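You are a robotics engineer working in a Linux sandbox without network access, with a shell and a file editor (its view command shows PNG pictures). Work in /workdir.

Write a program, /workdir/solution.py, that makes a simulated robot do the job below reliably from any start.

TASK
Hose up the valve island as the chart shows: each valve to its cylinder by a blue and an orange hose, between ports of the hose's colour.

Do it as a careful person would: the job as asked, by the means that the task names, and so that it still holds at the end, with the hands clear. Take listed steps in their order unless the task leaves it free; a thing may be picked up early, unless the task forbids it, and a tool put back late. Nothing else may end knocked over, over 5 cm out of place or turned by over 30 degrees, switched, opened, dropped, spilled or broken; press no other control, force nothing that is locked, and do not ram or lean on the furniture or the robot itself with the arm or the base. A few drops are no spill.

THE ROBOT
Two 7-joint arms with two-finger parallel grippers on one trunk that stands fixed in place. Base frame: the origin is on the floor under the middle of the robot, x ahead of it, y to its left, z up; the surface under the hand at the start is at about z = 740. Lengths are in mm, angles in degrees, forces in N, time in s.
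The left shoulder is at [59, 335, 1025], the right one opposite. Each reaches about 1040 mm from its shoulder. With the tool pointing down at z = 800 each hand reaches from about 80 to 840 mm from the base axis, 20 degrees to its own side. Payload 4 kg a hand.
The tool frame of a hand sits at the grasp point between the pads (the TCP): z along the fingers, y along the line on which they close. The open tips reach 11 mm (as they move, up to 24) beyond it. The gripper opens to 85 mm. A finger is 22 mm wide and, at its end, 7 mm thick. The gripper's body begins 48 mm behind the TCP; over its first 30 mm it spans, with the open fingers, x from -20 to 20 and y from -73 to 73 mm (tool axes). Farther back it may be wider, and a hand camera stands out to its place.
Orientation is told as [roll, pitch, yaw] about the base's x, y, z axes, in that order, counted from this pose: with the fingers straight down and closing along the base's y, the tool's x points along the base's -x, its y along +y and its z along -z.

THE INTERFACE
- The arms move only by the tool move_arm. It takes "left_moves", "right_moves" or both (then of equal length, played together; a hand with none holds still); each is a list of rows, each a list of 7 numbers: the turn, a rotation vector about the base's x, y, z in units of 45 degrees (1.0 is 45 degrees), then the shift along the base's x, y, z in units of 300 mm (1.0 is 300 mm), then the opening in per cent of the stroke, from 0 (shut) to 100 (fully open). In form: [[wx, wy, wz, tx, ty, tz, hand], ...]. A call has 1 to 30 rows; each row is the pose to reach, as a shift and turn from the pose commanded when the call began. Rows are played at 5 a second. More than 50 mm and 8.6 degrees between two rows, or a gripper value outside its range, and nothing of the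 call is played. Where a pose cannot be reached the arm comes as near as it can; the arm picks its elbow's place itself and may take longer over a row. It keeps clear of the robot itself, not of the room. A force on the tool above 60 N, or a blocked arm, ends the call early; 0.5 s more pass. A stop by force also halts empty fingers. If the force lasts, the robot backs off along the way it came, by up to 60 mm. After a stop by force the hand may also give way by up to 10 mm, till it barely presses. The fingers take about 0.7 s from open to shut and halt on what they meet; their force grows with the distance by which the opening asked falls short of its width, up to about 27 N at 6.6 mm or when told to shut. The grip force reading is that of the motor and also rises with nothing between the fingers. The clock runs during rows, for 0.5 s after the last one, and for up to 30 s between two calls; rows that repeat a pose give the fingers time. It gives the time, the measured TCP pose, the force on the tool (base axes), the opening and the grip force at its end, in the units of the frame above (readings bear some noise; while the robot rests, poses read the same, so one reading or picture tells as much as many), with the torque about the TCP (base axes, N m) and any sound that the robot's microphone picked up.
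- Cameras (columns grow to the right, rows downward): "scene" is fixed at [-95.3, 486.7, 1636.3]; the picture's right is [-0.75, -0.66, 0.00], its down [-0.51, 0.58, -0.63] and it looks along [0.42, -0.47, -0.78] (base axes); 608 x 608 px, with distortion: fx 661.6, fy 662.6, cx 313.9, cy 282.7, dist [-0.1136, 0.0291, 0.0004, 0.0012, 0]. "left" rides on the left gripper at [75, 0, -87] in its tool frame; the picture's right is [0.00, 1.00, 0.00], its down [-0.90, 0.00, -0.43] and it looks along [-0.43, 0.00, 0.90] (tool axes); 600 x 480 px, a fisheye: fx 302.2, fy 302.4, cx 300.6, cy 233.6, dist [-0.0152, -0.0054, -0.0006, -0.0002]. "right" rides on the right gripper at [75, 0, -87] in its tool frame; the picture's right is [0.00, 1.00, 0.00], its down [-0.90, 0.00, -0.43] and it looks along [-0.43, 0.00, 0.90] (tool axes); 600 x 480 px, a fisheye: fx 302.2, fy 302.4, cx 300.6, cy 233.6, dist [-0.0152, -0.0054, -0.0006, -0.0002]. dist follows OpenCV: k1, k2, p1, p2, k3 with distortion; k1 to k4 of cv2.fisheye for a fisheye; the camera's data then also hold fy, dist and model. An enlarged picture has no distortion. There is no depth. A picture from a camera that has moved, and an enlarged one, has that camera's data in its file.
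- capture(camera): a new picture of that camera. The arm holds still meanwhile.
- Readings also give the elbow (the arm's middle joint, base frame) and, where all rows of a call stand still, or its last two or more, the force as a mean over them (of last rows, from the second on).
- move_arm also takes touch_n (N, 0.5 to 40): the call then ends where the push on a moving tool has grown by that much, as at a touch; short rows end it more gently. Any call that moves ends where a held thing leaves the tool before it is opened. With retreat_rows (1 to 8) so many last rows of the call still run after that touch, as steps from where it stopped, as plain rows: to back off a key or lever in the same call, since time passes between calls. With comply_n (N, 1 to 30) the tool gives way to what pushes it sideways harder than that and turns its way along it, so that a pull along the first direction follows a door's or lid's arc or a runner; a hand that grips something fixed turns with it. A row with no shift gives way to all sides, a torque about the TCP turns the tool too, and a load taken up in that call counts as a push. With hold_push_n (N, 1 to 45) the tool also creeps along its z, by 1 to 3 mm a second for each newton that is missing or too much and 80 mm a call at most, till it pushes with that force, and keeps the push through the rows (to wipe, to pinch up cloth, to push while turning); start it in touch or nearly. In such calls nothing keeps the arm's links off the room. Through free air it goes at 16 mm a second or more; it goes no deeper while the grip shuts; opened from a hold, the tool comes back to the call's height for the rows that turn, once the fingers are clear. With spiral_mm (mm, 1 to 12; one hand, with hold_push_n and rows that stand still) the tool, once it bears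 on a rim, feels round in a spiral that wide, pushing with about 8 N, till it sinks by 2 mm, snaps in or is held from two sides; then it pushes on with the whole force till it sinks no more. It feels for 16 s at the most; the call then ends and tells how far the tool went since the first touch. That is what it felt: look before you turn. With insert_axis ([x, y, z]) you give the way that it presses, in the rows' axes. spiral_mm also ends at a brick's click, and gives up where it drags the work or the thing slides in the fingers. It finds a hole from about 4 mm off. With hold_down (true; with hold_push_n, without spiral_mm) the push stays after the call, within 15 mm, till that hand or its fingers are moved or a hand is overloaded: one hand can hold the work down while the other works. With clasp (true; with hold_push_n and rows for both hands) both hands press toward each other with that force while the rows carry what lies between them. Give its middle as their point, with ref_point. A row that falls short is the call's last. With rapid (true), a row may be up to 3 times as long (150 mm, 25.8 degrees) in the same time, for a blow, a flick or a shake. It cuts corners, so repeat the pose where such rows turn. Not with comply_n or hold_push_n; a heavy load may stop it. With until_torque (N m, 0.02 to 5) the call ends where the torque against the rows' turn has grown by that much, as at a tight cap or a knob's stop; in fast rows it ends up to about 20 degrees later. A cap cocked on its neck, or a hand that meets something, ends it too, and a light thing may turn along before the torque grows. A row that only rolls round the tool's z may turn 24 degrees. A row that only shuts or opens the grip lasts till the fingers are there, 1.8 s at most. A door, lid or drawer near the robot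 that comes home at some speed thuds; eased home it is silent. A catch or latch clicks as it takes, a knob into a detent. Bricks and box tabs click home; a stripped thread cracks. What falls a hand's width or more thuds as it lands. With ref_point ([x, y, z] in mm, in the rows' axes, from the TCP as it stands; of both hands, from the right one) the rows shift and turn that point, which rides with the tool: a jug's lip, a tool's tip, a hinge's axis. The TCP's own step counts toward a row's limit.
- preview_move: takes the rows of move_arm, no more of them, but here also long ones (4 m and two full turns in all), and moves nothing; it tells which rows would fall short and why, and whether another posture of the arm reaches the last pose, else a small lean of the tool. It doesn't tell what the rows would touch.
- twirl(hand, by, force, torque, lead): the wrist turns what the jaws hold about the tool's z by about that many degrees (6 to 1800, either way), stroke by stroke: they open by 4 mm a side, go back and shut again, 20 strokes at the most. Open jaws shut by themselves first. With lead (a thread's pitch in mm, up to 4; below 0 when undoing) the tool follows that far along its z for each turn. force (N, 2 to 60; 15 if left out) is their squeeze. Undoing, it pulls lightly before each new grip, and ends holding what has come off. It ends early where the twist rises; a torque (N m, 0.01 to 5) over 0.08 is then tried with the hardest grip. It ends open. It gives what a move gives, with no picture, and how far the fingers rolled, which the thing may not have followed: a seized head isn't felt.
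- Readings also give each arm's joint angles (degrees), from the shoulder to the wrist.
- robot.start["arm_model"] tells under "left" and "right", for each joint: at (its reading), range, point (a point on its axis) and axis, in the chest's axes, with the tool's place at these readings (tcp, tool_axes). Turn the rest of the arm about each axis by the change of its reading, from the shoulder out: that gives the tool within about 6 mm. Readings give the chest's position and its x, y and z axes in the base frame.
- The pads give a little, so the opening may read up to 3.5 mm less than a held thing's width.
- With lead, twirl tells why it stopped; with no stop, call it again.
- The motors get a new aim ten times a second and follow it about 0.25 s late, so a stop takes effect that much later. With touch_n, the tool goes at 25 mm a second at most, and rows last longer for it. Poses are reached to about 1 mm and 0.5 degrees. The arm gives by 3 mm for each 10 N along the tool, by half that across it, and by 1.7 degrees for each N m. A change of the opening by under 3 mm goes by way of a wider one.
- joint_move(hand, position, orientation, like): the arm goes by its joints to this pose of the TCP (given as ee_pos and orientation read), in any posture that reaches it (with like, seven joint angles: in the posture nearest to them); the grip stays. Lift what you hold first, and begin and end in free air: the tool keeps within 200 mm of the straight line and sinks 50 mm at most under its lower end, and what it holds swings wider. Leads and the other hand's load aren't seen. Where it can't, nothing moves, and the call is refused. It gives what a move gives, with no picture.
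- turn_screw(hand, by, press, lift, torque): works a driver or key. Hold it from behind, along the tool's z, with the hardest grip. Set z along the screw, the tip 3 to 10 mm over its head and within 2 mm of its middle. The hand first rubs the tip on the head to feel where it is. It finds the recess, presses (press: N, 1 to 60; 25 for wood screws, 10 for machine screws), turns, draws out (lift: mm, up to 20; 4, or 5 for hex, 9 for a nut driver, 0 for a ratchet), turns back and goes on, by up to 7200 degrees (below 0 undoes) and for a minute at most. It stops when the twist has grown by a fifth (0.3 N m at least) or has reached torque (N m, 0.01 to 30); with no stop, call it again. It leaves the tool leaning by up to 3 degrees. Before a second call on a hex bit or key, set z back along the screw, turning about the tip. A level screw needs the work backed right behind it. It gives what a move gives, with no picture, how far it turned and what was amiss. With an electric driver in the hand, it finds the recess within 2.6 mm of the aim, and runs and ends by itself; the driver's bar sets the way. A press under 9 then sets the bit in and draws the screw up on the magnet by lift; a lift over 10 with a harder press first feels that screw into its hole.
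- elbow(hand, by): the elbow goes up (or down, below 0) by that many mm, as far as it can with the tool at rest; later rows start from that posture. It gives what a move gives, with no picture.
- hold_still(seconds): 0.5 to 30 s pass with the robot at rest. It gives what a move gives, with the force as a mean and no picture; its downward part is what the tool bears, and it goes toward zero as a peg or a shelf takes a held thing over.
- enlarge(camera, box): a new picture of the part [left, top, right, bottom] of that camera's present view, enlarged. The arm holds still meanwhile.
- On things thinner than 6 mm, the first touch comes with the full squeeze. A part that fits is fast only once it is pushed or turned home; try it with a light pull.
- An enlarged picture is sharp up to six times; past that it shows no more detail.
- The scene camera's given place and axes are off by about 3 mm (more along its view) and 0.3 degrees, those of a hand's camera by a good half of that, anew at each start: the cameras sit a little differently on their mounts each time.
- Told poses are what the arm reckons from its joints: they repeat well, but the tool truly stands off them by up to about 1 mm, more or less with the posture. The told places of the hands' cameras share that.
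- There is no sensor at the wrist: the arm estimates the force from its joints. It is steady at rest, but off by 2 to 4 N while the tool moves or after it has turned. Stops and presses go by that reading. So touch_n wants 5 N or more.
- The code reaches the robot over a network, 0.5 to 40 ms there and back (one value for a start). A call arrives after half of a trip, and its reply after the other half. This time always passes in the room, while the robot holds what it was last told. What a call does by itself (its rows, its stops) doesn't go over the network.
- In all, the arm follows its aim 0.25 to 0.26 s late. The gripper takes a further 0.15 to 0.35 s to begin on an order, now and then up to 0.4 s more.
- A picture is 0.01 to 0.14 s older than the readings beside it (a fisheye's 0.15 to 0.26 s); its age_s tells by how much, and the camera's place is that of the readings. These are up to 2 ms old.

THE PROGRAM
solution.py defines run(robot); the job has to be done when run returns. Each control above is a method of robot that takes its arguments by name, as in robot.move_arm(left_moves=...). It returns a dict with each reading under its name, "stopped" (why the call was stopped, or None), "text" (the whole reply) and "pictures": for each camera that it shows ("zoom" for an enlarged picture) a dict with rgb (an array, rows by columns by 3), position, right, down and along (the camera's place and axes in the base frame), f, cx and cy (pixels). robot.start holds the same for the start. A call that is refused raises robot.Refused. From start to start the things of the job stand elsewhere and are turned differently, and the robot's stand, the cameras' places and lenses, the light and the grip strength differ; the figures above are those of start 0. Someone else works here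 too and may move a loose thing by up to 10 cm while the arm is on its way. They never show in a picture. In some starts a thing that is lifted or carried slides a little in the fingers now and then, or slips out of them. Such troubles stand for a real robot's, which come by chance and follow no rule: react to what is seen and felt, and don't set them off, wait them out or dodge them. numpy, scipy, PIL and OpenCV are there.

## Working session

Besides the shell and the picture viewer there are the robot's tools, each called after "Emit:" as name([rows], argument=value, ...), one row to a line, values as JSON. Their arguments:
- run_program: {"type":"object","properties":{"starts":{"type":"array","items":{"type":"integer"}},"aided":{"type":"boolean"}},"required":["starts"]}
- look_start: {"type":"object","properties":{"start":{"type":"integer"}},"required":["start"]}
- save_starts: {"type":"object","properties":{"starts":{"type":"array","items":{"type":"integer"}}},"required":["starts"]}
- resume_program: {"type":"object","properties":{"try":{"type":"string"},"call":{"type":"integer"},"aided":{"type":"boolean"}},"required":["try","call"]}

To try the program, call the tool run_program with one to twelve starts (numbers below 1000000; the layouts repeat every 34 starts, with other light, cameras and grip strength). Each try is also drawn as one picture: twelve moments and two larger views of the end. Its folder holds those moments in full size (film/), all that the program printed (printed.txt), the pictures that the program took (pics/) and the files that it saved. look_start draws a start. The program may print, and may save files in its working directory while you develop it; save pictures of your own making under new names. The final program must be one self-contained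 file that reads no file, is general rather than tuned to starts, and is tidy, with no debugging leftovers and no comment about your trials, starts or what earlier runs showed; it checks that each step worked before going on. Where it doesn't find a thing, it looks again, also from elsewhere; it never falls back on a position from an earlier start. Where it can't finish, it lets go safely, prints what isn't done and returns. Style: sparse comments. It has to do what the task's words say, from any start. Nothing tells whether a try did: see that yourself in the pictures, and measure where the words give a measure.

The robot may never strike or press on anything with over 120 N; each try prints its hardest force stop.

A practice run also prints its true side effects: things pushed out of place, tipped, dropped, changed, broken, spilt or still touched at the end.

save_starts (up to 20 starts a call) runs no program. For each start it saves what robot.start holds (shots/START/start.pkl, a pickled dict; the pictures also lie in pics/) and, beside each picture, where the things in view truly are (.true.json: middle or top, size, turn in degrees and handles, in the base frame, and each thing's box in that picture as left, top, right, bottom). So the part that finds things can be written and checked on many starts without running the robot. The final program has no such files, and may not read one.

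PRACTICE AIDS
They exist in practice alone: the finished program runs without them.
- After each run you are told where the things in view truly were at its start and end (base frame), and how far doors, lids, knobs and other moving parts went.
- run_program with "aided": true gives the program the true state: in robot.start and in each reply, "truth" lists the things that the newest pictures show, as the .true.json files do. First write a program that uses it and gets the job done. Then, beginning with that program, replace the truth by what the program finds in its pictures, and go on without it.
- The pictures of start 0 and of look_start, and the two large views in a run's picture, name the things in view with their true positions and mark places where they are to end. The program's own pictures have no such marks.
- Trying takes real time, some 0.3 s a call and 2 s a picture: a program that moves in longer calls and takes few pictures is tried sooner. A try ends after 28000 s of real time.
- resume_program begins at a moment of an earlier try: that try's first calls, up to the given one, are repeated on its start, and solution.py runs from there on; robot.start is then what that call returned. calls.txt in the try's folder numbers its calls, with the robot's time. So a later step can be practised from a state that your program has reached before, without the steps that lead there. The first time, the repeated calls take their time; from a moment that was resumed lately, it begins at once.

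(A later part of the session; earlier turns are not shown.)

Emit:
run_program(starts=[34,35,36,37,38,39,40,41,42,43,44,45])

```text
start 34: the program ran to its end; ended at 2494 s after 1169 calls; force stops 0; side effects: none; picture: runs/014_start34/film.png
truly, at the start (base frame, mm): blue air hose middle [251.0, 132.0, 743.0]; blue hose plug middle [258.0, -52.0, 747.0], turned 4.0 degrees; blue hose plug middle [232.0, 316.0, 747.0], turned 4.0 degrees; blue air hose middle [325.0, 200.0, 743.0]; blue hose plug middle [322.0, 19.0, 747.0], turned 14.0 degrees; blue hose plug middle [323.0, 383.0, 747.0], turned 6.0 degrees; blue air hose middle [330.0, 168.0, 744.0]; blue hose plug middle [369.0, -9.0, 747.0], turned 2.0 degrees; blue hose plug middle [275.0, 341.0, 747.0], turned 2.0 degrees; orange air hose middle [313.0, -437.0, 743.0]; orange hose plug middle [271.0, -257.0, 747.0], turned 11.0 degrees; orange hose plug middle [344.0, -619.0, 747.0], turned 11.0 degrees; orange air hose middle [361.0, -269.0, 744.0]; orange hose plug middle [307.0, -93.0, 747.0], turned 9.0 degrees; orange hose plug middle [415.0, -446.0, 747.0], turned 17.0 degrees; orange air hose middle [355.0, -346.0, 743.0]
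truly, at the end (base frame, mm): blue air hose middle [496.0, -5.0, 823.0]; blue hose plug middle [510.0, -138.0, 798.0], turned 31.0 degrees; blue hose plug middle [510.0, 85.0, 798.0], turned 8.0 degrees; blue air hose middle [528.0, -164.0, 884.0]; blue hose plug middle [510.0, -240.0, 798.0], turned -117.0 degrees; blue hose plug middle [510.0, -62.0, 798.0], turned 40.0 degrees; blue air hose middle [513.0, -232.0, 831.0]; blue hose plug middle [510.0, -100.0, 798.0], turned -93.0 degrees; blue hose plug middle [510.0, -335.0, 798.0], turned 39.0 degrees; orange air hose middle [431.0, -14.0, 781.0]; orange hose plug middle [314.0, -134.0, 747.0], turned 120.0 degrees; orange hose plug middle [470.0, 85.0, 798.0], turned -47.0 degrees; orange air hose middle [465.0, -170.0, 878.0]; orange hose plug middle [470.0, -62.0, 798.0], turned -175.0 degrees; orange hose plug middle [470.0, -240.0, 797.0], turned 67.0 degrees; orange air hose middle [438.0, -225.0, 852.0]
d from two 4.1
[1041 2285s] pull 3.6 5.3
[1043 2286s] in hand [ 0.1 -1.  -0.2  2.7  7.1 16.3] 0.36 free [0.2 0.1 2.2] 0.34 15.7
[1043 2286s] ring [ 2.5 -0.5]
[1045 2291s] pressed [-1.3  0.2 -1. ] True 15.7 and): it sank and bears again, or is held from two 4.5
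[1048 2295s] pull 3.2 4.2
[1050 2296s] in hand [ 0.  -1.   0.1  3.   8.3 16.3] 0.35 free [0.2 0.2 3.2] 0.34 15.7
[1050 2296s] ring [ 2.4 -0.4]
[1052 2301s] pressed [-1.6  0.2 -1.1] True 15.7 and): it sank and bears again, or is held from two 4.8
[1055 2305s] pull 3.7 4.5
[1063 2320s]    obs failed
[1067 2324s]   cand [-193.9    8.6  747.5] [-1.  -0.2 -0. ] True 261.78 41.03 0.52 835.11 off 0.87
[1067 2324s] SHIFT left [-193.9    8.6  747.5] [-156.4  -30.7    0. ] 2.32
[1072 2330s] close True [745.6  10.5  -2.2   1.4] [-0.5  0.   0. ] [4.9 4.9 4.9 5.4 5.4 5.4]
[1087 2355s]   cand [-155.   -31.   747.5] [-0.8 -0.5 -0. ] True 265.49 45.25 0.51 875.17 off 1.35
[1087 2355s] SHIFT left [-155.   -31.   747.5] [-197.7    6.5    0. ] 2.51
[1092 2363s] close True [746.1  32.1  -1.3   1.6] [0.2 0.1 0. ] [3.5 3.5 3.5 4.2 4.2 4.2]
[1107 2387s]   cand [-195.2    6.5  747.5] [-1.  -0.3 -0. ] True 264.16 39.95 0.58 874.97 off 2.46
[1107 2387s] TRAIL left (3, 'orange') back -179.8 1.52
[1112 2394s] close True [747.3 196.1   2.5  -2.8] [0.  0.5 0. ] [6.4 6.4 6.4]
[1117 2401s] in hand [-0.3 -0.5 -0.2  0.1  0.8 15.6] 0.15 free [-0.5  0.4 -2.8] 0.13 15.7
[1121 2413s] in hand [-0.4 -0.6  0.2 -0.4 -2.5 15.4] 0.22 free [-0.3  0.1  2.1] 0.2 15.7
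[1121 2413s] ring [ 2.2 -0.9]
[1123 2418s] pressed [-1.6 -0.3 -1. ] True 15.7 and): it sank and bears again, or is held from two 2.2
[1126 2421s] pull 3.2 7.5
[1128 2423s] in hand [-0.6 -0.9 -0.3  3.3  9.8 16.5] 0.29 free [-0.5  0.3  3. ] 0.42 15.7
[1128 2423s] ring [ 1.9 -0.5]
[1130 2428s] pressed [-1.   0.2 -0.8] True 15.7 and): it sank and bears again, or is held from two 4.2
[1133 2432s] pull 3.3 5.7
[1135 2433s] in hand [-0.7 -0.8 -0.4  3.3  8.6 16.6] 0.3 free [-0.5  0.2  4.1] 0.33 15.7
[1135 2433s] ring [ 2.3 -0.9]
[1137 2439s] pressed [-1.1  0.1 -1.2] True 15.7 and): it sank and bears again, or is held from two 4.6
[1140 2442s] pull 3.4 5.5
[1148 2458s]    obs failed
[1152 2461s]   cand [-194.3    7.3  747.5] [-1.  -0.2  0. ] True 263.0 48.05 0.6 884.63 off 1.17
[1152 2461s] SHIFT left [-194.3    7.3  747.5] [-156.4  -30.7    0. ] 2.32
[1157 2468s] close True [746.8 192.3   1.2  -2.8] [-0.6  0.2  0. ] [4.4 4.4 4.4 5.  5.  5. ]
Not done: a loose orange plug could not be put in

start 35: the program ran to its end; ended at 1923 s after 918 calls; force stops 0; side effects: none; picture: runs/014_start35/film.png
truly, at the start (base frame, mm): blue air hose middle [415.0, 192.0, 743.0]; blue hose plug middle [398.0, 8.0, 747.0], turned -3.0 degrees; blue hose plug middle [420.0, 377.0, 747.0], turned -3.0 degrees; blue air hose middle [519.0, 254.0, 743.0]; blue hose plug middle [477.0, 76.0, 747.0], turned -7.0 degrees; blue hose plug middle [541.0, 436.0, 747.0], turned -1.0 degrees; blue air hose middle [544.0, 179.0, 744.0]; blue hose plug middle [538.0, 1.0, 747.0], turned -16.0 degrees; blue hose plug middle [493.0, 353.0, 747.0], turned 14.0 degrees; orange air hose middle [395.0, -265.0, 743.0]; orange hose plug middle [382.0, -81.0, 747.0], turned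 2.0 degrees; orange hose plug middle [395.0, -450.0, 747.0], turned 2.0 degrees; orange air hose middle [456.0, -244.0, 743.0]; orange hose plug middle [445.0, -60.0, 747.0], turned 1.0 degrees; orange hose plug middle [455.0, -429.0, 747.0], turned 1.0 degrees; orange air hose middle [531.0, -335.0, 743.0]
truly, at the end (base frame, mm): blue air hose middle [632.0, -65.0, 818.0]; blue hose plug middle [660.0, -190.0, 797.0], turned -25.0 degrees; blue hose plug middle [660.0, -12.0, 798.0], turned 94.0 degrees; blue air hose middle [683.0, 20.0, 867.0]; blue hose plug middle [660.0, -88.0, 797.0], turned -32.0 degrees; blue hose plug middle [660.0, 135.0, 798.0], turned -29.0 degrees; blue air hose middle [657.0, -187.0, 837.0]; blue hose plug middle [660.0, -50.0, 797.0], turned -148.0 degrees; blue hose plug middle [660.0, -285.0, 798.0], turned 44.0 degrees; orange air hose middle [545.0, -124.0, 786.0]; orange hose plug middle [620.0, -50.0, 803.0], turned 63.0 degrees; orange hose plug middle [402.0, -204.0, 747.0], turned -68.0 degrees; orange air hose middle [591.0, -172.0, 792.0]; orange hose plug middle [468.0, -63.0, 747.0], turned 56.0 degrees; orange hose plug middle [620.0, -285.0, 797.0], turned -101.0 degrees; orange air hose middle [529.0, -335.0, 743.0]
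ring None
[827 1755s] in hand [-6.3 -0.2  3.6  2.9 10.  15.9] 0.43 free [-6.3  8.  12.1] 0.33 13.7
[827 1755s] ring [-1.2 -1.1]
[835 1773s]    obs failed
[840 1782s]   cand [-148.6 -114.9  746.1] [-0.4  0.9  0. ] True 187.85 408.47 0.36 744.15 off 78.51
[840 1782s]   cand [-150.5  -14.8  746.1] [-0.8  0.6 -0. ] True 151.24 204.52 0.42 862.94 off 154.98
[840 1782s]   cand [-208.4 -155.2  746.1] [-1.   0.2 -0. ] True 259.84 45.15 0.82 879.15 off 7.5
[840 1782s] SHIFT right [-208.4 -155.2  746.1] [-178.  -197.7    0. ] 2.73
[845 1788s] close True [748.7 346.3  -0.3  -0.8] [-0.6 -0.1  0. ] [5.6 5.6 5.6 6.1 6.1 6.1]
[850 1795s] CARRY STOP stopped in row 2 (right hand): the held thing left the tool; the commanded pose is now the measured one 0.0 [-208.7 -155.2  794.2]
[856 1802s]   cand [-150.8  -14.9  746.1] [-0.8  0.6 -0. ] True 151.55 197.29 0.99 832.99 off 184.81
[856 1802s]   cand [-148.5 -114.6  746.1] [-0.4  0.9  0. ] True 187.58 407.43 0.55 746.15 off 88.13
[856 1802s]   cand [-188.4 -163.3  746.1] [-0.9  0.4  0. ] True 249.37 48.09 0.91 877.64 off 35.88
[856 1802s] TRAIL right (5, 'orange') back 155.0 0.94
[861 1812s] close True [746.3 155.1   1.5   6.2] [1.2 1.2 0. ] [6.4 6.4 6.4]
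[866 1818s] in hand [ 0.2 -1.5  1.1  5.1 12.7 16. ] 0.42 free [-0.2  1.4 -5.1] 0.36 15.2
[870 1830s] in hand [-0.3 -0.2  1.5  4.5 11.9 16.9] 0.49 free [-0.8  6.3 22.1] 0.51 13.7
[870 1830s] BAD HOLD
[877 1844s]    obs failed
[881 1848s]   cand [-146.4 -113.4  746.1] [-0.4  0.9  0. ] True 185.19 406.65 0.87 746.29 off 65.26
[881 1848s]   cand [-148.5  -14.2  746.1] [-0.8  0.6 -0. ] True 149.13 195.52 0.7 912.3 off 154.37
[881 1848s]   cand [-186.6 -162.6  746.1] [-0.9  0.4  0. ] True 247.55 44.19 0.97 874.88 off 1.93
[881 1848s]   cand [  0.   -3.2 804.1] [-0.4  0.9  0.2] False 3.16 249.19 0.71 802.05 off 247.33
[881 1848s] SHIFT right [-186.6 -162.6  746.1] [-178.  -197.7    0. ] 2.89
[886 1856s] close True [746.1 153.2   2.5   1.6] [-0.5  0.5  0. ] [3.9 3.9 3.9 4.5 4.5 4.5]
[901 1885s]   cand [-147.8 -113.6  746.1] [-0.4  0.9  0. ] True 186.39 407.75 0.51 744.15 off 89.36
[901 1885s]   cand [-150.   -13.9  746.1] [-0.8  0.6 -0. ] True 150.69 203.1 0.93 838.1 off 185.88
[901 1885s]   cand [-177.6 -199.2  746.1] [-1.  -0.1  0. ] True 266.85 51.41 1.0 885.38 off 1.59
[901 1885s] SHIFT right [-177.6 -199.2  746.1] [-215.2 -156.4    0. ] 3.21
[906 1893s] close True [749.3   6.   -1.2   3.5] [0.9 0.6 0. ] [5.5 5.5 5.5 6.  6.  6. ]
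Not done: a loose orange plug could not be put in

start 36: the program ran to its end; ended at 636 s after 329 calls; force stops 0; side effects: none; picture: runs/014_start36/film.png
truly, at the start (base frame, mm): blue air hose middle [426.0, 158.0, 743.0]; blue hose plug middle [398.0, -25.0, 747.0], turned -7.0 degrees; blue hose plug middle [442.0, 342.0, 747.0], turned -7.0 degrees; blue air hose middle [454.0, 50.0, 743.0]; blue hose plug middle [458.0, -135.0, 747.0], turned 3.0 degrees; blue hose plug middle [449.0, 235.0, 747.0], turned -3.0 degrees; blue air hose middle [557.0, 101.0, 743.0]; blue hose plug middle [544.0, -83.0, 747.0], turned -2.0 degrees; blue hose plug middle [559.0, 285.0, 747.0], turned -2.0 degrees; orange air hose middle [403.0, -372.0, 743.0]; orange hose plug middle [421.0, -188.0, 747.0], turned -7.0 degrees; orange hose plug middle [374.0, -554.0, 747.0], turned -7.0 degrees; orange air hose middle [552.0, -428.0, 745.0]; orange hose plug middle [466.0, -265.0, 747.0], turned 20.0 degrees; orange hose plug middle [666.0, -571.0, 747.0], turned 52.0 degrees; orange air hose middle [530.0, -364.0, 743.0]
truly, at the end (base frame, mm): blue air hose middle [552.0, -447.0, 796.0]; blue hose plug middle [439.0, -544.0, 747.0], turned 4.0 degrees; blue hose plug middle [660.0, -385.0, 797.0], turned 39.0 degrees; blue air hose middle [454.0, 50.0, 743.0]; blue hose plug middle [458.0, -135.0, 747.0], turned 3.0 degrees; blue hose plug middle [449.0, 235.0, 747.0], turned -3.0 degrees; blue air hose middle [516.0, 110.0, 745.0]; blue hose plug middle [486.0, -72.0, 747.0], turned -3.0 degrees; blue hose plug middle [556.0, 287.0, 749.0], turned -6.0 degrees; orange air hose middle [403.0, -372.0, 743.0]; orange hose plug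 middle [421.0, -188.0, 747.0], turned -7.0 degrees; orange hose plug middle [374.0, -554.0, 747.0], turned -7.0 degrees; orange air hose middle [552.0, -428.0, 745.0]; orange hose plug middle [466.0, -265.0, 747.0], turned 20.0 degrees; orange hose plug middle [666.0, -571.0, 747.0], turned 52.0 degrees; orange air hose middle [531.0, -364.0, 743.0]
bs failed
[182 382s]   cand [-179.1 -394.3  746.9] [ 0.1 -1.  -0. ] True 270.84 16.66 0.92 837.1 off 1.58
[182 382s] SHIFT right [-179.1 -394.3  746.9] [-138.  -432.7    0. ] 6.99
[187 388s] close True [749.5  94.7  -0.1   3.9] [-0.7  1.2  0. ] [5.2 5.2 5.2 5.7 5.7 5.7]
[202 414s]   cand [-157.9 -441.   746.9] [ 0.1 -1.  -0. ] True 285.61 47.44 0.64 878.97 off 21.56
[202 414s] TRAIL right (2, 'blue') back -130.06 1.45
[207 420s] close True [748.   93.3  -2.9  -8.3] [0.4 0.5 0. ] [6.6 6.6 6.6]
[212 428s] in hand [-0.8 -1.  -0.6  5.   8.4 15.4] 0.37 free [-0.5 -1.4  0.9] 0.39 13.7
[216 439s] in hand: nothing
[223 454s]    obs failed
[227 458s]   cand [-155.4 -441.5  746.9] [ 0. -1. -0.] True 284.28 9.74 0.97 842.41 off 2.58
[227 458s] SHIFT right [-155.4 -441.5  746.9] [-175.2 -391.4    0. ] 3.55
[232 464s] close True [746.3  93.4  -2.1  -8.7] [0.2 1.2 0. ] [4.9 4.9 4.9 5.4 5.4 5.4]
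[247 491s]   cand [-183.3 -404.8  746.9] [-0.1 -1.  -0. ] True 280.49 62.27 0.82 909.54 off 15.67
[247 491s] TRAIL right (2, 'blue') back -155.06 1.23
[252 497s] close True [746.   85.8  -1.9  -9.1] [0.8 0.4 0. ] [6.9 6.9 6.9]
[257 504s] in hand [-0.3 -1.2  1.1 -1.   4.2 15.8] 0.36 free [-0.8  1.7 -5.8] 0.3 15.1
[261 516s] in hand: nothing
[268 531s]    obs failed
[272 534s]   cand [-181.3 -406.1  746.9] [-0.1 -1.  -0. ] True 279.65 17.17 0.91 833.56 off 2.33
[272 534s] SHIFT right [-181.3 -406.1  746.9] [-190.4 -368.     0. ] 4.3
[277 540s] close True [744.7  87.2  -2.8  -9.6] [0.4 1.3 0. ] [6.4 6.4 6.4 6.8 6.8 6.8]
[292 567s]   cand [-185.3 -391.8  746.9] [ 0. -1. -0.] True 274.44 68.88 0.82 907.25 off 24.34
[292 567s] TRAIL right (2, 'blue') back -130.06 1.36
[297 575s] close True [746.5  90.3  -1.8  -8.7] [0.6 0.8 0. ] [7.1 7.1 7.1]
[302 581s] in hand [-0.6 -1.3  0.6 -0.4  2.9 16.1] 0.36 free [-1.4  2.  -6.4] 0.31 15.1
[306 593s] in hand [-0.9 -1.2  1.4 -0.5  3.3 16. ] 0.31 free [-1.   1.1 -2.2] 0.29 15.1
[306 593s] ring [ 0.4 -0.8]
[308 598s] pressed [-0.1 -0.2 -0.9] True 15.1 and): it sank and bears again, or is held from two 6.3
[312 603s] pull 10.1 -4.8
[314 604s] in hand [-1.9 -1.6  3.9  5.1 14.7 14.2] 0.4 free [-1.9  3.8 -0.4] 0.41 14.9
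[314 604s] ring [ 0.8 -0.6]
[316 611s] pressed [-2.9 -2.1 -0.8] True 13.9 and): it sank and bears again, or is held from two 4.3
[319 614s] pull 3.4 7.1
[321 616s] in hand [ -0.4  -1.7 -17.9   5.   -4.9  18.8] 0.6 free [-4.8 -1.   0.5] 0.73 13.7
[321 616s] BAD HOLD
[328 632s]    obs failed
Not done: a loose blue plug could not be put in

start 37: the program ran to its end; ended at 1011 s after 460 calls; force stops 0; side effects: none; picture: runs/014_start37/film.png
truly, at the start (base frame, mm): blue air hose middle [354.0, 196.0, 743.0]; blue hose plug middle [348.0, 12.0, 747.0], turned 0.0 degrees; blue hose plug middle [349.0, 381.0, 747.0], turned 0.0 degrees; blue air hose middle [417.0, 174.0, 743.0]; blue hose plug middle [418.0, -10.0, 747.0], turned 2.0 degrees; blue hose plug middle [403.0, 359.0, 747.0], turned 2.0 degrees; blue air hose middle [475.0, 227.0, 743.0]; blue hose plug middle [491.0, 43.0, 747.0], turned 7.0 degrees; blue hose plug middle [448.0, 410.0, 747.0], turned 7.0 degrees; orange air hose middle [386.0, -374.0, 743.0]; orange hose plug middle [350.0, -193.0, 747.0], turned 9.0 degrees; orange hose plug middle [410.0, -557.0, 747.0], turned 9.0 degrees; orange air hose middle [423.0, -311.0, 743.0]; orange hose plug middle [406.0, -127.0, 747.0], turned 3.0 degrees; orange hose plug middle [427.0, -496.0, 747.0], turned 3.0 degrees; orange air hose middle [481.0, -246.0, 743.0]
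truly, at the end (base frame, mm): blue air hose middle [630.0, 16.0, 874.0]; blue hose plug middle [610.0, -88.0, 798.0], turned -91.0 degrees; blue hose plug middle [610.0, 135.0, 798.0], turned 64.0 degrees; blue air hose middle [636.0, -89.0, 879.0]; blue hose plug middle [610.0, -190.0, 797.0], turned -63.0 degrees; blue hose plug middle [610.0, -12.0, 797.0], turned 90.0 degrees; blue air hose middle [631.0, -176.0, 867.0]; blue hose plug middle [610.0, -285.0, 797.0], turned -116.0 degrees; blue hose plug middle [610.0, -50.0, 797.0], turned 64.0 degrees; orange air hose middle [595.0, 18.0, 872.0]; orange hose plug middle [570.0, 135.0, 798.0], turned 64.0 degrees; orange hose plug middle [570.0, -88.0, 798.0], turned -89.0 degrees; orange air hose middle [585.0, -176.0, 869.0]; orange hose plug middle [570.0, -50.0, 797.0], turned 65.0 degrees; orange hose plug middle [570.0, -285.0, 797.0], turned -140.0 degrees; orange air hose middle [598.0, -109.0, 880.0]
.8] [-0.8 -0.6  0. ] True 247.65 9.92 1.0 854.08 off 19.44
[350 774s]   cand [-219.6 -145.8  746.8] [-0.2  1.   0. ] True 286.33 504.19 0.39 751.51 off 70.62
[350 774s] SHIFT right [-140.5 -165.9  746.8] [-178.  -159.7    0. ] 5.74
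[355 782s] close True [745.8  35.1  -1.3   3.3] [-0.5  0.9  0. ] [4.9 4.9 4.9 5.4 5.4 5.4]
[370 808s]   cand [-176.7 -161.9  746.8] [-0.9 -0.5  0. ] True 266.8 76.69 1.0 920.11 off 2.54
[370 808s]   cand [-219.3 -145.4  746.8] [-0.2  1.   0. ] True 285.86 503.24 0.39 746.82 off 43.75
[370 808s] TRAIL left (4, 'orange') back 179.97 15.24
[376 823s] close True [745.4  28.2  -1.2  -3.2] [-0.8  0.2  0. ] [6.6 6.6 6.6]
[381 830s] in hand [-0.4 -0.4 -0.1 -0.2  0.5 15.5] 0.19 free [-0.5  0.2 -2. ] 0.17 15.6
[385 842s] in hand [-0.6 -0.5  0.4 -0.6 -1.9 15.3] 0.18 free [-0.4  0.3  2.8] 0.16 15.6
[385 842s] ring [-0.4 -0.5]
[387 848s] pressed [-1.4 -0.6 -0.7] True 15.6 and): it sank and bears again, or is held from two 1.5
[389 850s] pull 0.9 9.0
[394 858s]    obs done
[403 870s]   landings (3, 'orange') [1.3 1.  0.9 0.8 0.8 0.8 0.8 0.7 0.7 0.7 0.7 0.7 1.6 1.3 1.  1.5 1.7 1.7 1.6 2.1 2.8 3.8 6.6]
[403 870s]   landings (0, 'orange') [2.9 3.2 2.2 3.  2.9 2.9 2.8 2.4 2.3 1.3 1.6 1.1 1.1 1.1 1.1 1.1 1.2 1.2 1.5 1.2 1.3 1.3 1.5]
[403 870s]   cand [-160.5 -505.4  746.8] 1.24 10.93
[403 870s]   cand [-219.5 -146.9  746.8] 1.24 10.9
[403 870s] LEAD right (0, 'orange') [-219.5 -146.9  746.8] rest [-215.2   28.7    0. ] back 154.97 10.9
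[408 896s] close True [744.9 279.3  -2.1   2.6] [-0.1  0.9  0. ] [7.4 7.4 7.4]
[413 903s] in hand [ 0.8 -0.4 -0.7  0.4 -0.9 15.6] 0.21 free [ 0.7 -0.6 -0.9] 0.21 15.6
[422 935s] in hand [ 0.6 -0.4 -0.5 -0.2 -1.2 15.5] 0.21 free [ 0.7 -0.5  4.2] 0.16 15.6
[422 935s] ring [ 0.  -0.4]
[424 940s] pressed [-1.1  0.7 -0.8] True 15.6 and): it sank and bears again, or is held from two 0.1
[426 943s] pull 1.2 10.0
[431 951s]    obs done
[435 955s]   cand [-208.3   21.2  746.8] [-0.9 -0.4  0. ] True 265.01 39.72 0.97 861.58 off 10.2
[435 955s] TRAIL left (3, 'orange') back 179.97 1.1
[441 970s] close True [745.9 204.7   1.9   1. ] [-0.2  0.8  0. ] [6.9 6.9 6.9]
[446 977s] in hand [ 0.4 -0.3 -0.   0.1  1.2 15.5] 0.16 free [ 0.2  0.3 -1.8] 0.15 15.6
[450 988s] in hand [ 0.2 -0.5  0.6  0.2 -0.7 15.3] 0.17 free [0.4 0.5 3. ] 0.15 15.6
[450 988s] ring [-1.2 -0.8]
[452 994s] pressed [-1.3 -0.5 -1. ] True 15.6 and): it sank and bears again, or is held from two 1.2
[454 997s] pull 1.1 9.7
[459 1005s]    obs done
[459 1005s] ALL DONE

start 38: the program ran to its end; ended at 1452 s after 725 calls; force stops 0; side effects: none; picture: runs/014_start38/film.png
truly, at the start (base frame, mm): blue air hose middle [426.0, 87.0, 744.0]; blue hose plug middle [472.0, -91.0, 747.0], turned 17.0 degrees; blue hose plug middle [429.0, 265.0, 747.0], turned -21.0 degrees; blue air hose middle [462.0, 58.0, 743.0]; blue hose plug middle [420.0, -120.0, 747.0], turned -5.0 degrees; blue hose plug middle [489.0, 239.0, 747.0], turned -6.0 degrees; blue air hose middle [539.0, 42.0, 743.0]; blue hose plug middle [512.0, -141.0, 747.0], turned -7.0 degrees; blue hose plug middle [555.0, 226.0, 747.0], turned -7.0 degrees; orange air hose middle [531.0, -460.0, 743.0]; orange hose plug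 middle [541.0, -275.0, 747.0], turned -5.0 degrees; orange hose plug middle [510.0, -643.0, 747.0], turned -5.0 degrees; orange air hose middle [560.0, -306.0, 743.0]; orange hose plug middle [564.0, -122.0, 747.0], turned -3.0 degrees; orange hose plug middle [544.0, -490.0, 747.0], turned -3.0 degrees; orange air hose middle [588.0, -373.0, 743.0]
truly, at the end (base frame, mm): blue air hose middle [730.0, -74.0, 874.0]; blue hose plug middle [710.0, -188.0, 797.0], turned -148.0 degrees; blue hose plug middle [710.0, 35.0, 799.0], turned 125.0 degrees; blue air hose middle [736.0, -188.0, 880.0]; blue hose plug middle [710.0, -112.0, 797.0], turned -91.0 degrees; blue hose plug middle [710.0, -290.0, 799.0], turned 116.0 degrees; blue air hose middle [732.0, -257.0, 866.0]; blue hose plug middle [710.0, -150.0, 798.0], turned -65.0 degrees; blue hose plug middle [710.0, -385.0, 797.0], turned 142.0 degrees; orange air hose middle [705.0, -267.0, 862.0]; orange hose plug middle [670.0, -150.0, 798.0], turned 64.0 degrees; orange hose plug middle [670.0, -385.0, 797.0], turned -64.0 degrees; orange air hose middle [623.0, -217.0, 801.0]; orange hose plug middle [670.0, -112.0, 797.0], turned 64.0 degrees; orange hose plug middle [492.0, -312.0, 747.0], turned -60.0 degrees; orange air hose middle [588.0, -373.0, 743.0]
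 747.5] [-0.8 -0.6 -0. ] True 265.95 53.58 0.64 888.14 off 3.73
[588 1227s]   cand [-81.5 -40.7 747.5] [0. 1. 0.] True 113.26 387.9 0.85 745.76 off 155.71
[588 1227s] SHIFT right [-153.3 -179.3  747.5] [-178.  -159.7    0. ] 2.84
[593 1234s] close True [744.7  35.4   0.2  -2.7] [ 0.1 -0.4  0. ] [4.2 4.2 4.2 4.8 4.8 4.8]
[608 1259s]   cand [-174.9 -160.2  747.5] [-0.9 -0.5 -0. ] True 264.34 40.47 0.67 867.1 off 3.15
[608 1259s]   cand [-81.3 -41.1 747.5] [ 0.  1. -0.] True 113.42 389.5 0.82 746.58 off 153.01
[608 1259s] SHIFT right [-174.9 -160.2  747.5] [-133.  -192.4    0. ] 3.71
[613 1267s] close True [746.4  29.8   0.3  -3.1] [0.2 0.1 0. ] [5.1 5.1 5.1 5.6 5.6 5.6]
[628 1292s]   cand [-81.7 -41.3 747.5] [0. 1. 0.] True 113.87 388.0 0.85 745.46 off 159.54
[628 1292s]   cand [-131.  -194.3  747.5] [-0.7 -0.7 -0. ] True 266.68 47.55 0.64 869.63 off 2.82
[628 1292s] SHIFT right [-131.  -194.3  747.5] [-156.3 -177.2    0. ] 2.04
[633 1300s] close True [747.2 223.8  -0.8   3.8] [0.3 0.2 0. ] [5.5 5.5 5.5 6.  6.  6. ]
[648 1324s]   cand [-81.6 -41.2 747.5] [0. 1. 0.] True 113.74 390.26 0.82 745.46 off 155.18
[648 1324s]   cand [-153.6 -178.3  747.5] [-0.8 -0.6 -0. ] True 265.33 48.61 0.61 877.66 off 2.94
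[648 1324s] SHIFT right [-153.6 -178.3  747.5] [-178.  -159.7    0. ] 2.84
[653 1330s] close True [745.8  34.7   1.3  -3.3] [ 0.3 -0.1  0. ] [5.7 5.7 5.7 6.2 6.2 6.2]
[668 1355s]   cand [-81.7 -40.9 747.5] [0. 1. 0.] True 113.56 387.75 0.82 747.46 off 152.92
[668 1355s]   cand [-175.  -160.6  747.5] [-0.9 -0.5 -0. ] True 264.69 55.58 0.67 889.18 off 3.13
[668 1355s] SHIFT right [-175.  -160.6  747.5] [-133.  -192.4    0. ] 3.7
[673 1362s] close True [748.9  31.1  -1.   -3.4] [-0.2 -0.7  0. ] [5.  5.  5.  5.5 5.5 5.5]
[688 1388s]   cand [-82.  -41.3 747.5] [0. 1. 0.] True 114.05 387.95 0.85 747.46 off 159.48
[688 1388s]   cand [-131.6 -194.2  747.5] [-0.7 -0.7 -0. ] True 266.92 38.14 0.64 858.16 off 2.29
[688 1388s] SHIFT right [-131.6 -194.2  747.5] [-156.3 -177.2    0. ] 2.03
[693 1396s] close True [746.2  45.6   1.7  -2.8] [0.6 0.  0. ] [6.2 6.2 6.2 6.7 6.7 6.7]
[708 1420s]   cand [-81.8 -41.1 747.5] [0. 1. 0.] True 113.79 387.44 0.82 747.46 off 155.18
[708 1420s]   cand [-152.6 -178.5  747.5] [-0.8 -0.6 -0. ] True 264.92 60.7 0.64 896.51 off 3.94
[708 1420s] SHIFT right [-152.6 -178.5  747.5] [-178.  -159.7    0. ] 2.84
[713 1426s] close True [746.3  35.    1.3  -3.4] [0.3 0.1 0. ] [5.9 5.9 5.9 6.3 6.3 6.3]
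Not done: a loose orange plug could not be put in

start 39: the program ran to its end; ended at 1511 s after 695 calls; force stops 0; side effects: none; picture: runs/014_start39/film.png
truly, at the start (base frame, mm): blue air hose middle [359.0, 215.0, 743.0]; blue hose plug middle [361.0, 31.0, 747.0], turned 3.0 degrees; blue hose plug middle [345.0, 400.0, 747.0], turned 2.0 degrees; blue air hose middle [430.0, 159.0, 743.0]; blue hose plug middle [430.0, -25.0, 747.0], turned 2.0 degrees; blue hose plug middle [419.0, 344.0, 747.0], turned 2.0 degrees; blue air hose middle [505.0, 176.0, 743.0]; blue hose plug middle [477.0, -7.0, 747.0], turned -7.0 degrees; blue hose plug middle [530.0, 359.0, 747.0], turned -8.0 degrees; orange air hose middle [354.0, -198.0, 743.0]; orange hose plug middle [318.0, -17.0, 747.0], turned 9.0 degrees; orange hose plug middle [379.0, -381.0, 747.0], turned 9.0 degrees; orange air hose middle [413.0, -326.0, 743.0]; orange hose plug middle [425.0, -141.0, 747.0], turned -5.0 degrees; orange hose plug middle [390.0, -509.0, 747.0], turned -5.0 degrees; orange air hose middle [504.0, -296.0, 743.0]
truly, at the end (base frame, mm): blue air hose middle [615.0, -149.0, 818.0]; blue hose plug middle [610.0, -285.0, 797.0], turned -90.0 degrees; blue hose plug middle [610.0, -50.0, 798.0], turned 142.0 degrees; blue air hose middle [605.0, -84.0, 822.0]; blue hose plug middle [610.0, -190.0, 797.0], turned -61.0 degrees; blue hose plug middle [610.0, -12.0, 798.0], turned 66.0 degrees; blue air hose middle [631.0, 29.0, 834.0]; blue hose plug middle [610.0, -88.0, 800.0], turned -3.0 degrees; blue hose plug middle [610.0, 135.0, 798.0], turned 56.0 degrees; orange air hose middle [604.0, -167.0, 860.0]; orange hose plug middle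 [570.0, -50.0, 798.0], turned 64.0 degrees; orange hose plug middle [570.0, -285.0, 797.0], turned -88.0 degrees; orange air hose middle [602.0, -92.0, 876.0]; orange hose plug middle [570.0, -12.0, 798.0], turned 63.0 degrees; orange hose plug middle [570.0, -190.0, 797.0], turned -89.0 degrees; orange air hose middle [467.0, -307.0, 754.0]
536 1202s] SHIFT right [-117.2 -379.1  746.9] [-150. -390.    0.] 0.44
[541 1211s] close True [747.5 206.9   0.2   4.7] [-1.2 -0.1  0. ] [3.7 3.7 3.7 4.4 4.4 4.4]
[560 1245s]   cand [-150.9 -388.8  746.9] 1.12 None
[560 1245s]   cand [-139.1  -49.2  746.9] 1.12 None
[560 1245s] SHIFT right [-150.9 -388.8  746.9] [-150. -420.    0.] 0.43
[565 1255s] close True [748.1  49.8 -14.5  -3.8] [-0.7 -0.8  1.5] [5.2 5.2 5.2 6.4 6.4 6.4]
[584 1286s]   cand [-149.9 -420.9  746.9] 1.12 None
[584 1286s]   cand [-146.6  -89.4  746.9] 13.12 15.8
[584 1286s] LEAD right (0, 'orange') [-146.6  -89.4  746.9] rest [-133.   -45.3    0. ] back 154.97 15.8
[589 1295s] close True [746.1  86.5   1.9  -1.4] [ 0.2 -0.6  0. ] [6.3 6.3 6.3]
[594 1302s] in hand [ 0.3 -0.6 -0.2  0.7  2.5 15.5] 0.17 free [ 0.1  0.2 -2.4] 0.15 15.6
[602 1329s] in hand [ 0.2 -0.6 -0.   0.1  2.2 15.4] 0.3 free [ 0.4 -0.   3.2] 0.31 15.6
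[602 1329s] ring [0.4 0. ]
[604 1335s] pressed [-1.1  1.6 -0.6] True 15.6 and): it sank and bears again, or is held from two 4.7
[608 1339s] pull 12.6 -5.6
[610 1340s] in hand [ 0.2 -0.6  0.   0.1  2.6 15.4] 0.31 free [0.3 0.2 5. ] 0.27 15.6
[610 1340s] ring [-0.1 -0.5]
[612 1346s] pressed [-0.9  1.  -0.7] True 15.6 and): it sank and bears again, or is held from two 4.1
[616 1350s] pull 12.9 -5.5
[618 1351s] in hand [ 0.2 -0.6  0.   0.1  2.6 15.4] 0.3 free [0.3 0.2 5.2] 0.26 15.6
[618 1351s] ring [ 0.2 -0.5]
[620 1356s] pressed [-0.8  1.1 -0.7] True 15.6 and): it sank and bears again, or is held from two 3.5
[624 1361s] pull 12.7 -4.6
[634 1385s]    obs failed
[642 1395s]   cand [-187.  -231.3  746.9] 1.12 9.92
[642 1395s] LEAD right (0, 'orange') [-187.  -231.3  746.9] rest [-178.   -12.6    0. ] back 154.97 9.92
[647 1407s] close True [745.9 322.7  -1.9  -2.3] [0.7 0.2 0. ] [6.6 6.6 6.6]
[652 1414s] in hand [ 0.4 -0.6 -0.4  0.  -0.8 15.6] 0.13 free [ 0.2 -0.  -2.3] 0.11 15.6
[661 1446s] in hand [ -0.4  -0.3   2.5  -6.4 -16.   15.4] 0.54 free [ 0.2 -1.  -0.4] 0.54 15.6
[661 1446s] BAD HOLD
[670 1471s]    obs failed
[678 1481s]   cand [-145.5 -222.6  746.9] 1.12 None
[678 1481s]   cand [-179.7 -241.7  746.9] 19.52 22.28
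[678 1481s] LEAD right (0, 'orange') [-179.7 -241.7  746.9] rest [-133.   -45.3    0. ] back 154.97 22.28
[683 1491s] close True [745.1  97.    1.3  -4. ] [ 0.6 -0.3  0. ] [0.8 0.8 0.8]
[688 1498s] in hand [ 0.2 -0.8  0.7  4.8 21.4 16.9] 0.38 free [ 0.1  0.1 -2.4] 0.4 15.6
[688 1498s] BAD HOLD
[694 1507s]    obs failed
Not done: no orange plug could be put in

start 40: the program ran to its end; ended at 920 s after 424 calls; force stops 0; side effects: none; picture: runs/014_start40/film.png
truly, at the start (base frame, mm): blue air hose middle [360.0, 235.0, 743.0]; blue hose plug middle [355.0, 50.0, 747.0], turned 0.0 degrees; blue hose plug middle [353.0, 419.0, 747.0], turned 0.0 degrees; blue air hose middle [414.0, 153.0, 743.0]; blue hose plug middle [411.0, -31.0, 747.0], turned 1.0 degrees; blue hose plug middle [405.0, 338.0, 747.0], turned 1.0 degrees; blue air hose middle [482.0, 173.0, 743.0]; blue hose plug middle [462.0, -11.0, 747.0], turned -4.0 degrees; blue hose plug middle [490.0, 357.0, 747.0], turned -4.0 degrees; orange air hose middle [406.0, -354.0, 743.0]; orange hose plug middle [371.0, -174.0, 747.0], turned 0.0 degrees; orange hose plug middle [454.0, -533.0, 747.0], turned 18.0 degrees; orange air hose middle [326.0, -205.0, 743.0]; orange hose plug middle [310.0, -21.0, 747.0], turned 3.0 degrees; orange hose plug middle [330.0, -390.0, 747.0], turned 3.0 degrees; orange air hose middle [511.0, -257.0, 743.0]
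truly, at the end (base frame, mm): blue air hose middle [590.0, -179.0, 819.0]; blue hose plug middle [610.0, -50.0, 800.0], turned -41.0 degrees; blue hose plug middle [610.0, -285.0, 798.0], turned 36.0 degrees; blue air hose middle [414.0, 153.0, 743.0]; blue hose plug middle [411.0, -31.0, 747.0], turned 1.0 degrees; blue hose plug middle [405.0, 338.0, 747.0], turned 1.0 degrees; blue air hose middle [555.0, -108.0, 804.0]; blue hose plug middle [411.0, -121.0, 749.0], turned -85.0 degrees; blue hose plug middle [610.0, -12.0, 798.0], turned 39.0 degrees; orange air hose middle [406.0, -354.0, 743.0]; orange hose plug middle [371.0, -174.0, 747.0], turned 0.0 degrees; orange hose plug middle [454.0, -533.0, 747.0], turned 18.0 degrees; orange air hose middle [325.0, -205.0, 743.0]; orange hose plug middle [310.0, -21.0, 747.0], turned 2.0 degrees; orange hose plug middle [330.0, -390.0, 747.0], turned 3.0 degrees; orange air hose middle [511.0, -257.0, 743.0]
t (4, 'blue') back 154.79 0.8
[323 724s] close True [746.2 326.8  -2.3   4.5] [-0.6  0.1  0. ] [6.4 6.4 6.4]
[328 731s] in hand [ 0.3 -0.5  0.1  0.7  2.  15.4] 0.14 free [ 0.1  0.6 -2.9] 0.12 15.6
[332 742s] in hand [ 0.  -0.5  0.7  0.4  1.6 15.2] 0.17 free [0.1 0.6 1.4] 0.16 15.6
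[332 742s] ring [-0.7  0. ]
[334 747s] pressed [ 0.6  0.3 -0.1] True 15.6 and): it sank and bears again, or is held from two 2.7
[337 751s] pull 7.1 -1.4
[339 752s] in hand [-0.9 -0.6  0.8 -0.4 -1.3 15.3] 0.19 free [-0.7  1.3  5.1] 0.14 15.6
[339 752s] ring [-0.8  0. ]
[341 757s] pressed [0.3 0.5 1. ] False 15.6 and): it sank and bears again, or is held from two 4.0
[344 760s] pull 7.9 -4.9
[346 762s] in hand [-1.3 -0.5  0.4 -0.3 -2.  15.4] 0.21 free [-1.2  1.4  7. ] 0.15 15.6
[346 762s] ring [-1.6 -0. ]
[348 775s] pressed [0.8 1.6 1. ] False 13.7 and): it sank and bears again, or is held from two 3.5
[351 778s] pull 6.2 -3.7
[359 795s]    obs failed
[363 798s]   cand [-206.5  112.8  746.4] [-0.7  0.7  0. ] True 257.64 62.14 0.99 777.94 off 6.71
[363 798s]   cand [-159.7   20.   746.4] [ 0. -1. -0.] True 200.58 349.65 0.88 744.42 off 110.15
[363 798s] SHIFT right [-206.5  112.8  746.4] [-203.   -70.2    0. ] 4.58
[368 805s] close True [747.5 312.6  -0.2   3. ] [ 0.2 -0.2  0. ] [4.7 4.7 4.7 5.2 5.2 5.2]
[383 832s]   cand [-159.6   21.   746.4] [ 0. -1. -0.] True 200.38 350.8 0.27 746.42 off 100.94
[383 832s]   cand [-201.8  -70.   746.4] [-1.   0.2 -0. ] True 264.86 59.14 0.97 891.25 off 1.18
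[383 832s] TRAIL right (4, 'blue') back 154.79 0.49
[388 838s] close True [747.5 349.3  -2.9   4. ] [-0.5  0.2  0. ] [6.4 6.4 6.4]
[393 846s] in hand [ 1.  -0.6 -0.5 -0.1  0.6 15.6] 0.21 free [ 0.2  1.9 -6.2] 0.12 15.6
[397 857s] in hand [ 0.5 -0.6  0.8  0.1  0.6 15.2] 0.22 free [0.6 0.7 1. ] 0.22 15.6
[397 857s] ring None
[399 863s] pressed [-0.1  0.3 -1.4] True 15.6 and): it sank and bears again, or is held from two 3.3
[402 866s] pull 4.0 6.5
[404 868s] in hand [-0.5 -0.6  1.7 -0.3 -1.6 15.4] 0.19 free [-0.3  2.2  5.3] 0.13 15.6
[404 868s] ring [-1.  -0.1]
[406 874s] pressed [ 0.2  0.1 -0.7] True 15.6 and): it sank and bears again, or is held from two 6.1
[409 877s] pull 3.5 6.4
[411 879s] in hand [-0.7 -0.6  1.4 -0.1 -2.4 15.4] 0.21 free [-0.6  2.3  6.8] 0.14 15.6
[411 879s] ring [-1.3 -0.4]
[413 896s] pressed [-0.2 -0.2 -1.1] False 13.7 and): it sank and bears again, or is held from two 4.4
[415 899s] pull 3.5 -0.8
[423 915s]    obs failed
Not done: a loose blue plug could not be put in

start 41: the program ran to its end; ended at 431 s after 210 calls; force stops 0; side effects: none; picture: runs/014_start41/film.png
truly, at the start (base frame, mm): blue air hose middle [331.0, 252.0, 743.0]; blue hose plug middle [319.0, 68.0, 747.0], turned -2.0 degrees; blue hose plug middle [331.0, 436.0, 747.0], turned -2.0 degrees; blue air hose middle [271.0, 58.0, 743.0]; blue hose plug middle [263.0, -127.0, 747.0], turned 0.0 degrees; blue hose plug middle [267.0, 242.0, 747.0], turned -1.0 degrees; blue air hose middle [431.0, 163.0, 743.0]; blue hose plug middle [394.0, -18.0, 747.0], turned -10.0 degrees; blue hose plug middle [457.0, 346.0, 747.0], turned -10.0 degrees; orange air hose middle [434.0, -340.0, 743.0]; orange hose plug middle [390.0, -161.0,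 747.0], turned 12.0 degrees; orange hose plug middle [467.0, -522.0, 747.0], turned 12.0 degrees; orange air hose middle [331.0, -288.0, 743.0]; orange hose plug middle [319.0, -104.0, 747.0], turned 2.0 degrees; orange hose plug middle [332.0, -473.0, 747.0], turned 2.0 degrees; orange air hose middle [371.0, -229.0, 743.0]
truly, at the end (base frame, mm): blue air hose middle [331.0, 252.0, 743.0]; blue hose plug middle [319.0, 68.0, 747.0], turned -2.0 degrees; blue hose plug middle [331.0, 436.0, 747.0], turned -2.0 degrees; blue air hose middle [271.0, 58.0, 743.0]; blue hose plug middle [263.0, -127.0, 747.0], turned 0.0 degrees; blue hose plug middle [267.0, 242.0, 747.0], turned -1.0 degrees; blue air hose middle [464.0, 26.0, 791.0]; blue hose plug middle [560.0, -50.0, 798.0], turned -63.0 degrees; blue hose plug middle [366.0, 129.0, 747.0], turned -20.0 degrees; orange air hose middle [434.0, -340.0, 743.0]; orange hose plug middle [390.0, -161.0, 747.0], turned 12.0 degrees; orange hose plug middle [467.0, -522.0, 747.0], turned 12.0 degrees; orange air hose middle [331.0, -288.0, 743.0]; orange hose plug middle [319.0, -104.0, 747.0], turned 2.0 degrees; orange hose plug middle [332.0, -473.0, 747.0], turned 2.0 degrees; orange air hose middle [371.0, -229.0, 743.0]
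   746.9] [-157.7  178.     0. ] 6.7
[133 292s] close True [746.3 234.7  -0.2  -5.9] [-0.7 -0.8  0. ] [4.  4.  4.  4.6 4.6 4.6]
[148 319s]   cand [-201.2  119.8  746.9] [-0. -1. -0.] True 269.29 475.67 0.24 746.85 off 72.7
[148 319s]   cand [-156.6  177.7  746.9] [ 0.1  1.  -0. ] True 265.01 60.78 0.66 904.56 off 1.11
[148 319s] TRAIL right (5, 'blue') back 129.85 1.62
[153 330s] close True [747.3  81.7   2.1  -4.6] [-0.3 -1.4  0. ] [6.7 6.7 6.7]
[158 337s] in hand [-0.1 -0.5 -0.9  0.4  1.3 15.4] 0.2 free [-0.4  0.1 -4. ] 0.16 15.7
[162 348s] in hand [-0.2 -0.5 -0.5 -0.1  1.3 15.1] 0.24 free [-0.1 -0.6  1.6] 0.23 15.7
[162 348s] ring [-0.3 -0.6]
[164 354s] pressed [-0.7  1.4 -0.9] True 15.7 and): it sank and bears again, or is held from two 2.4
[167 358s] pull 3.6 9.5
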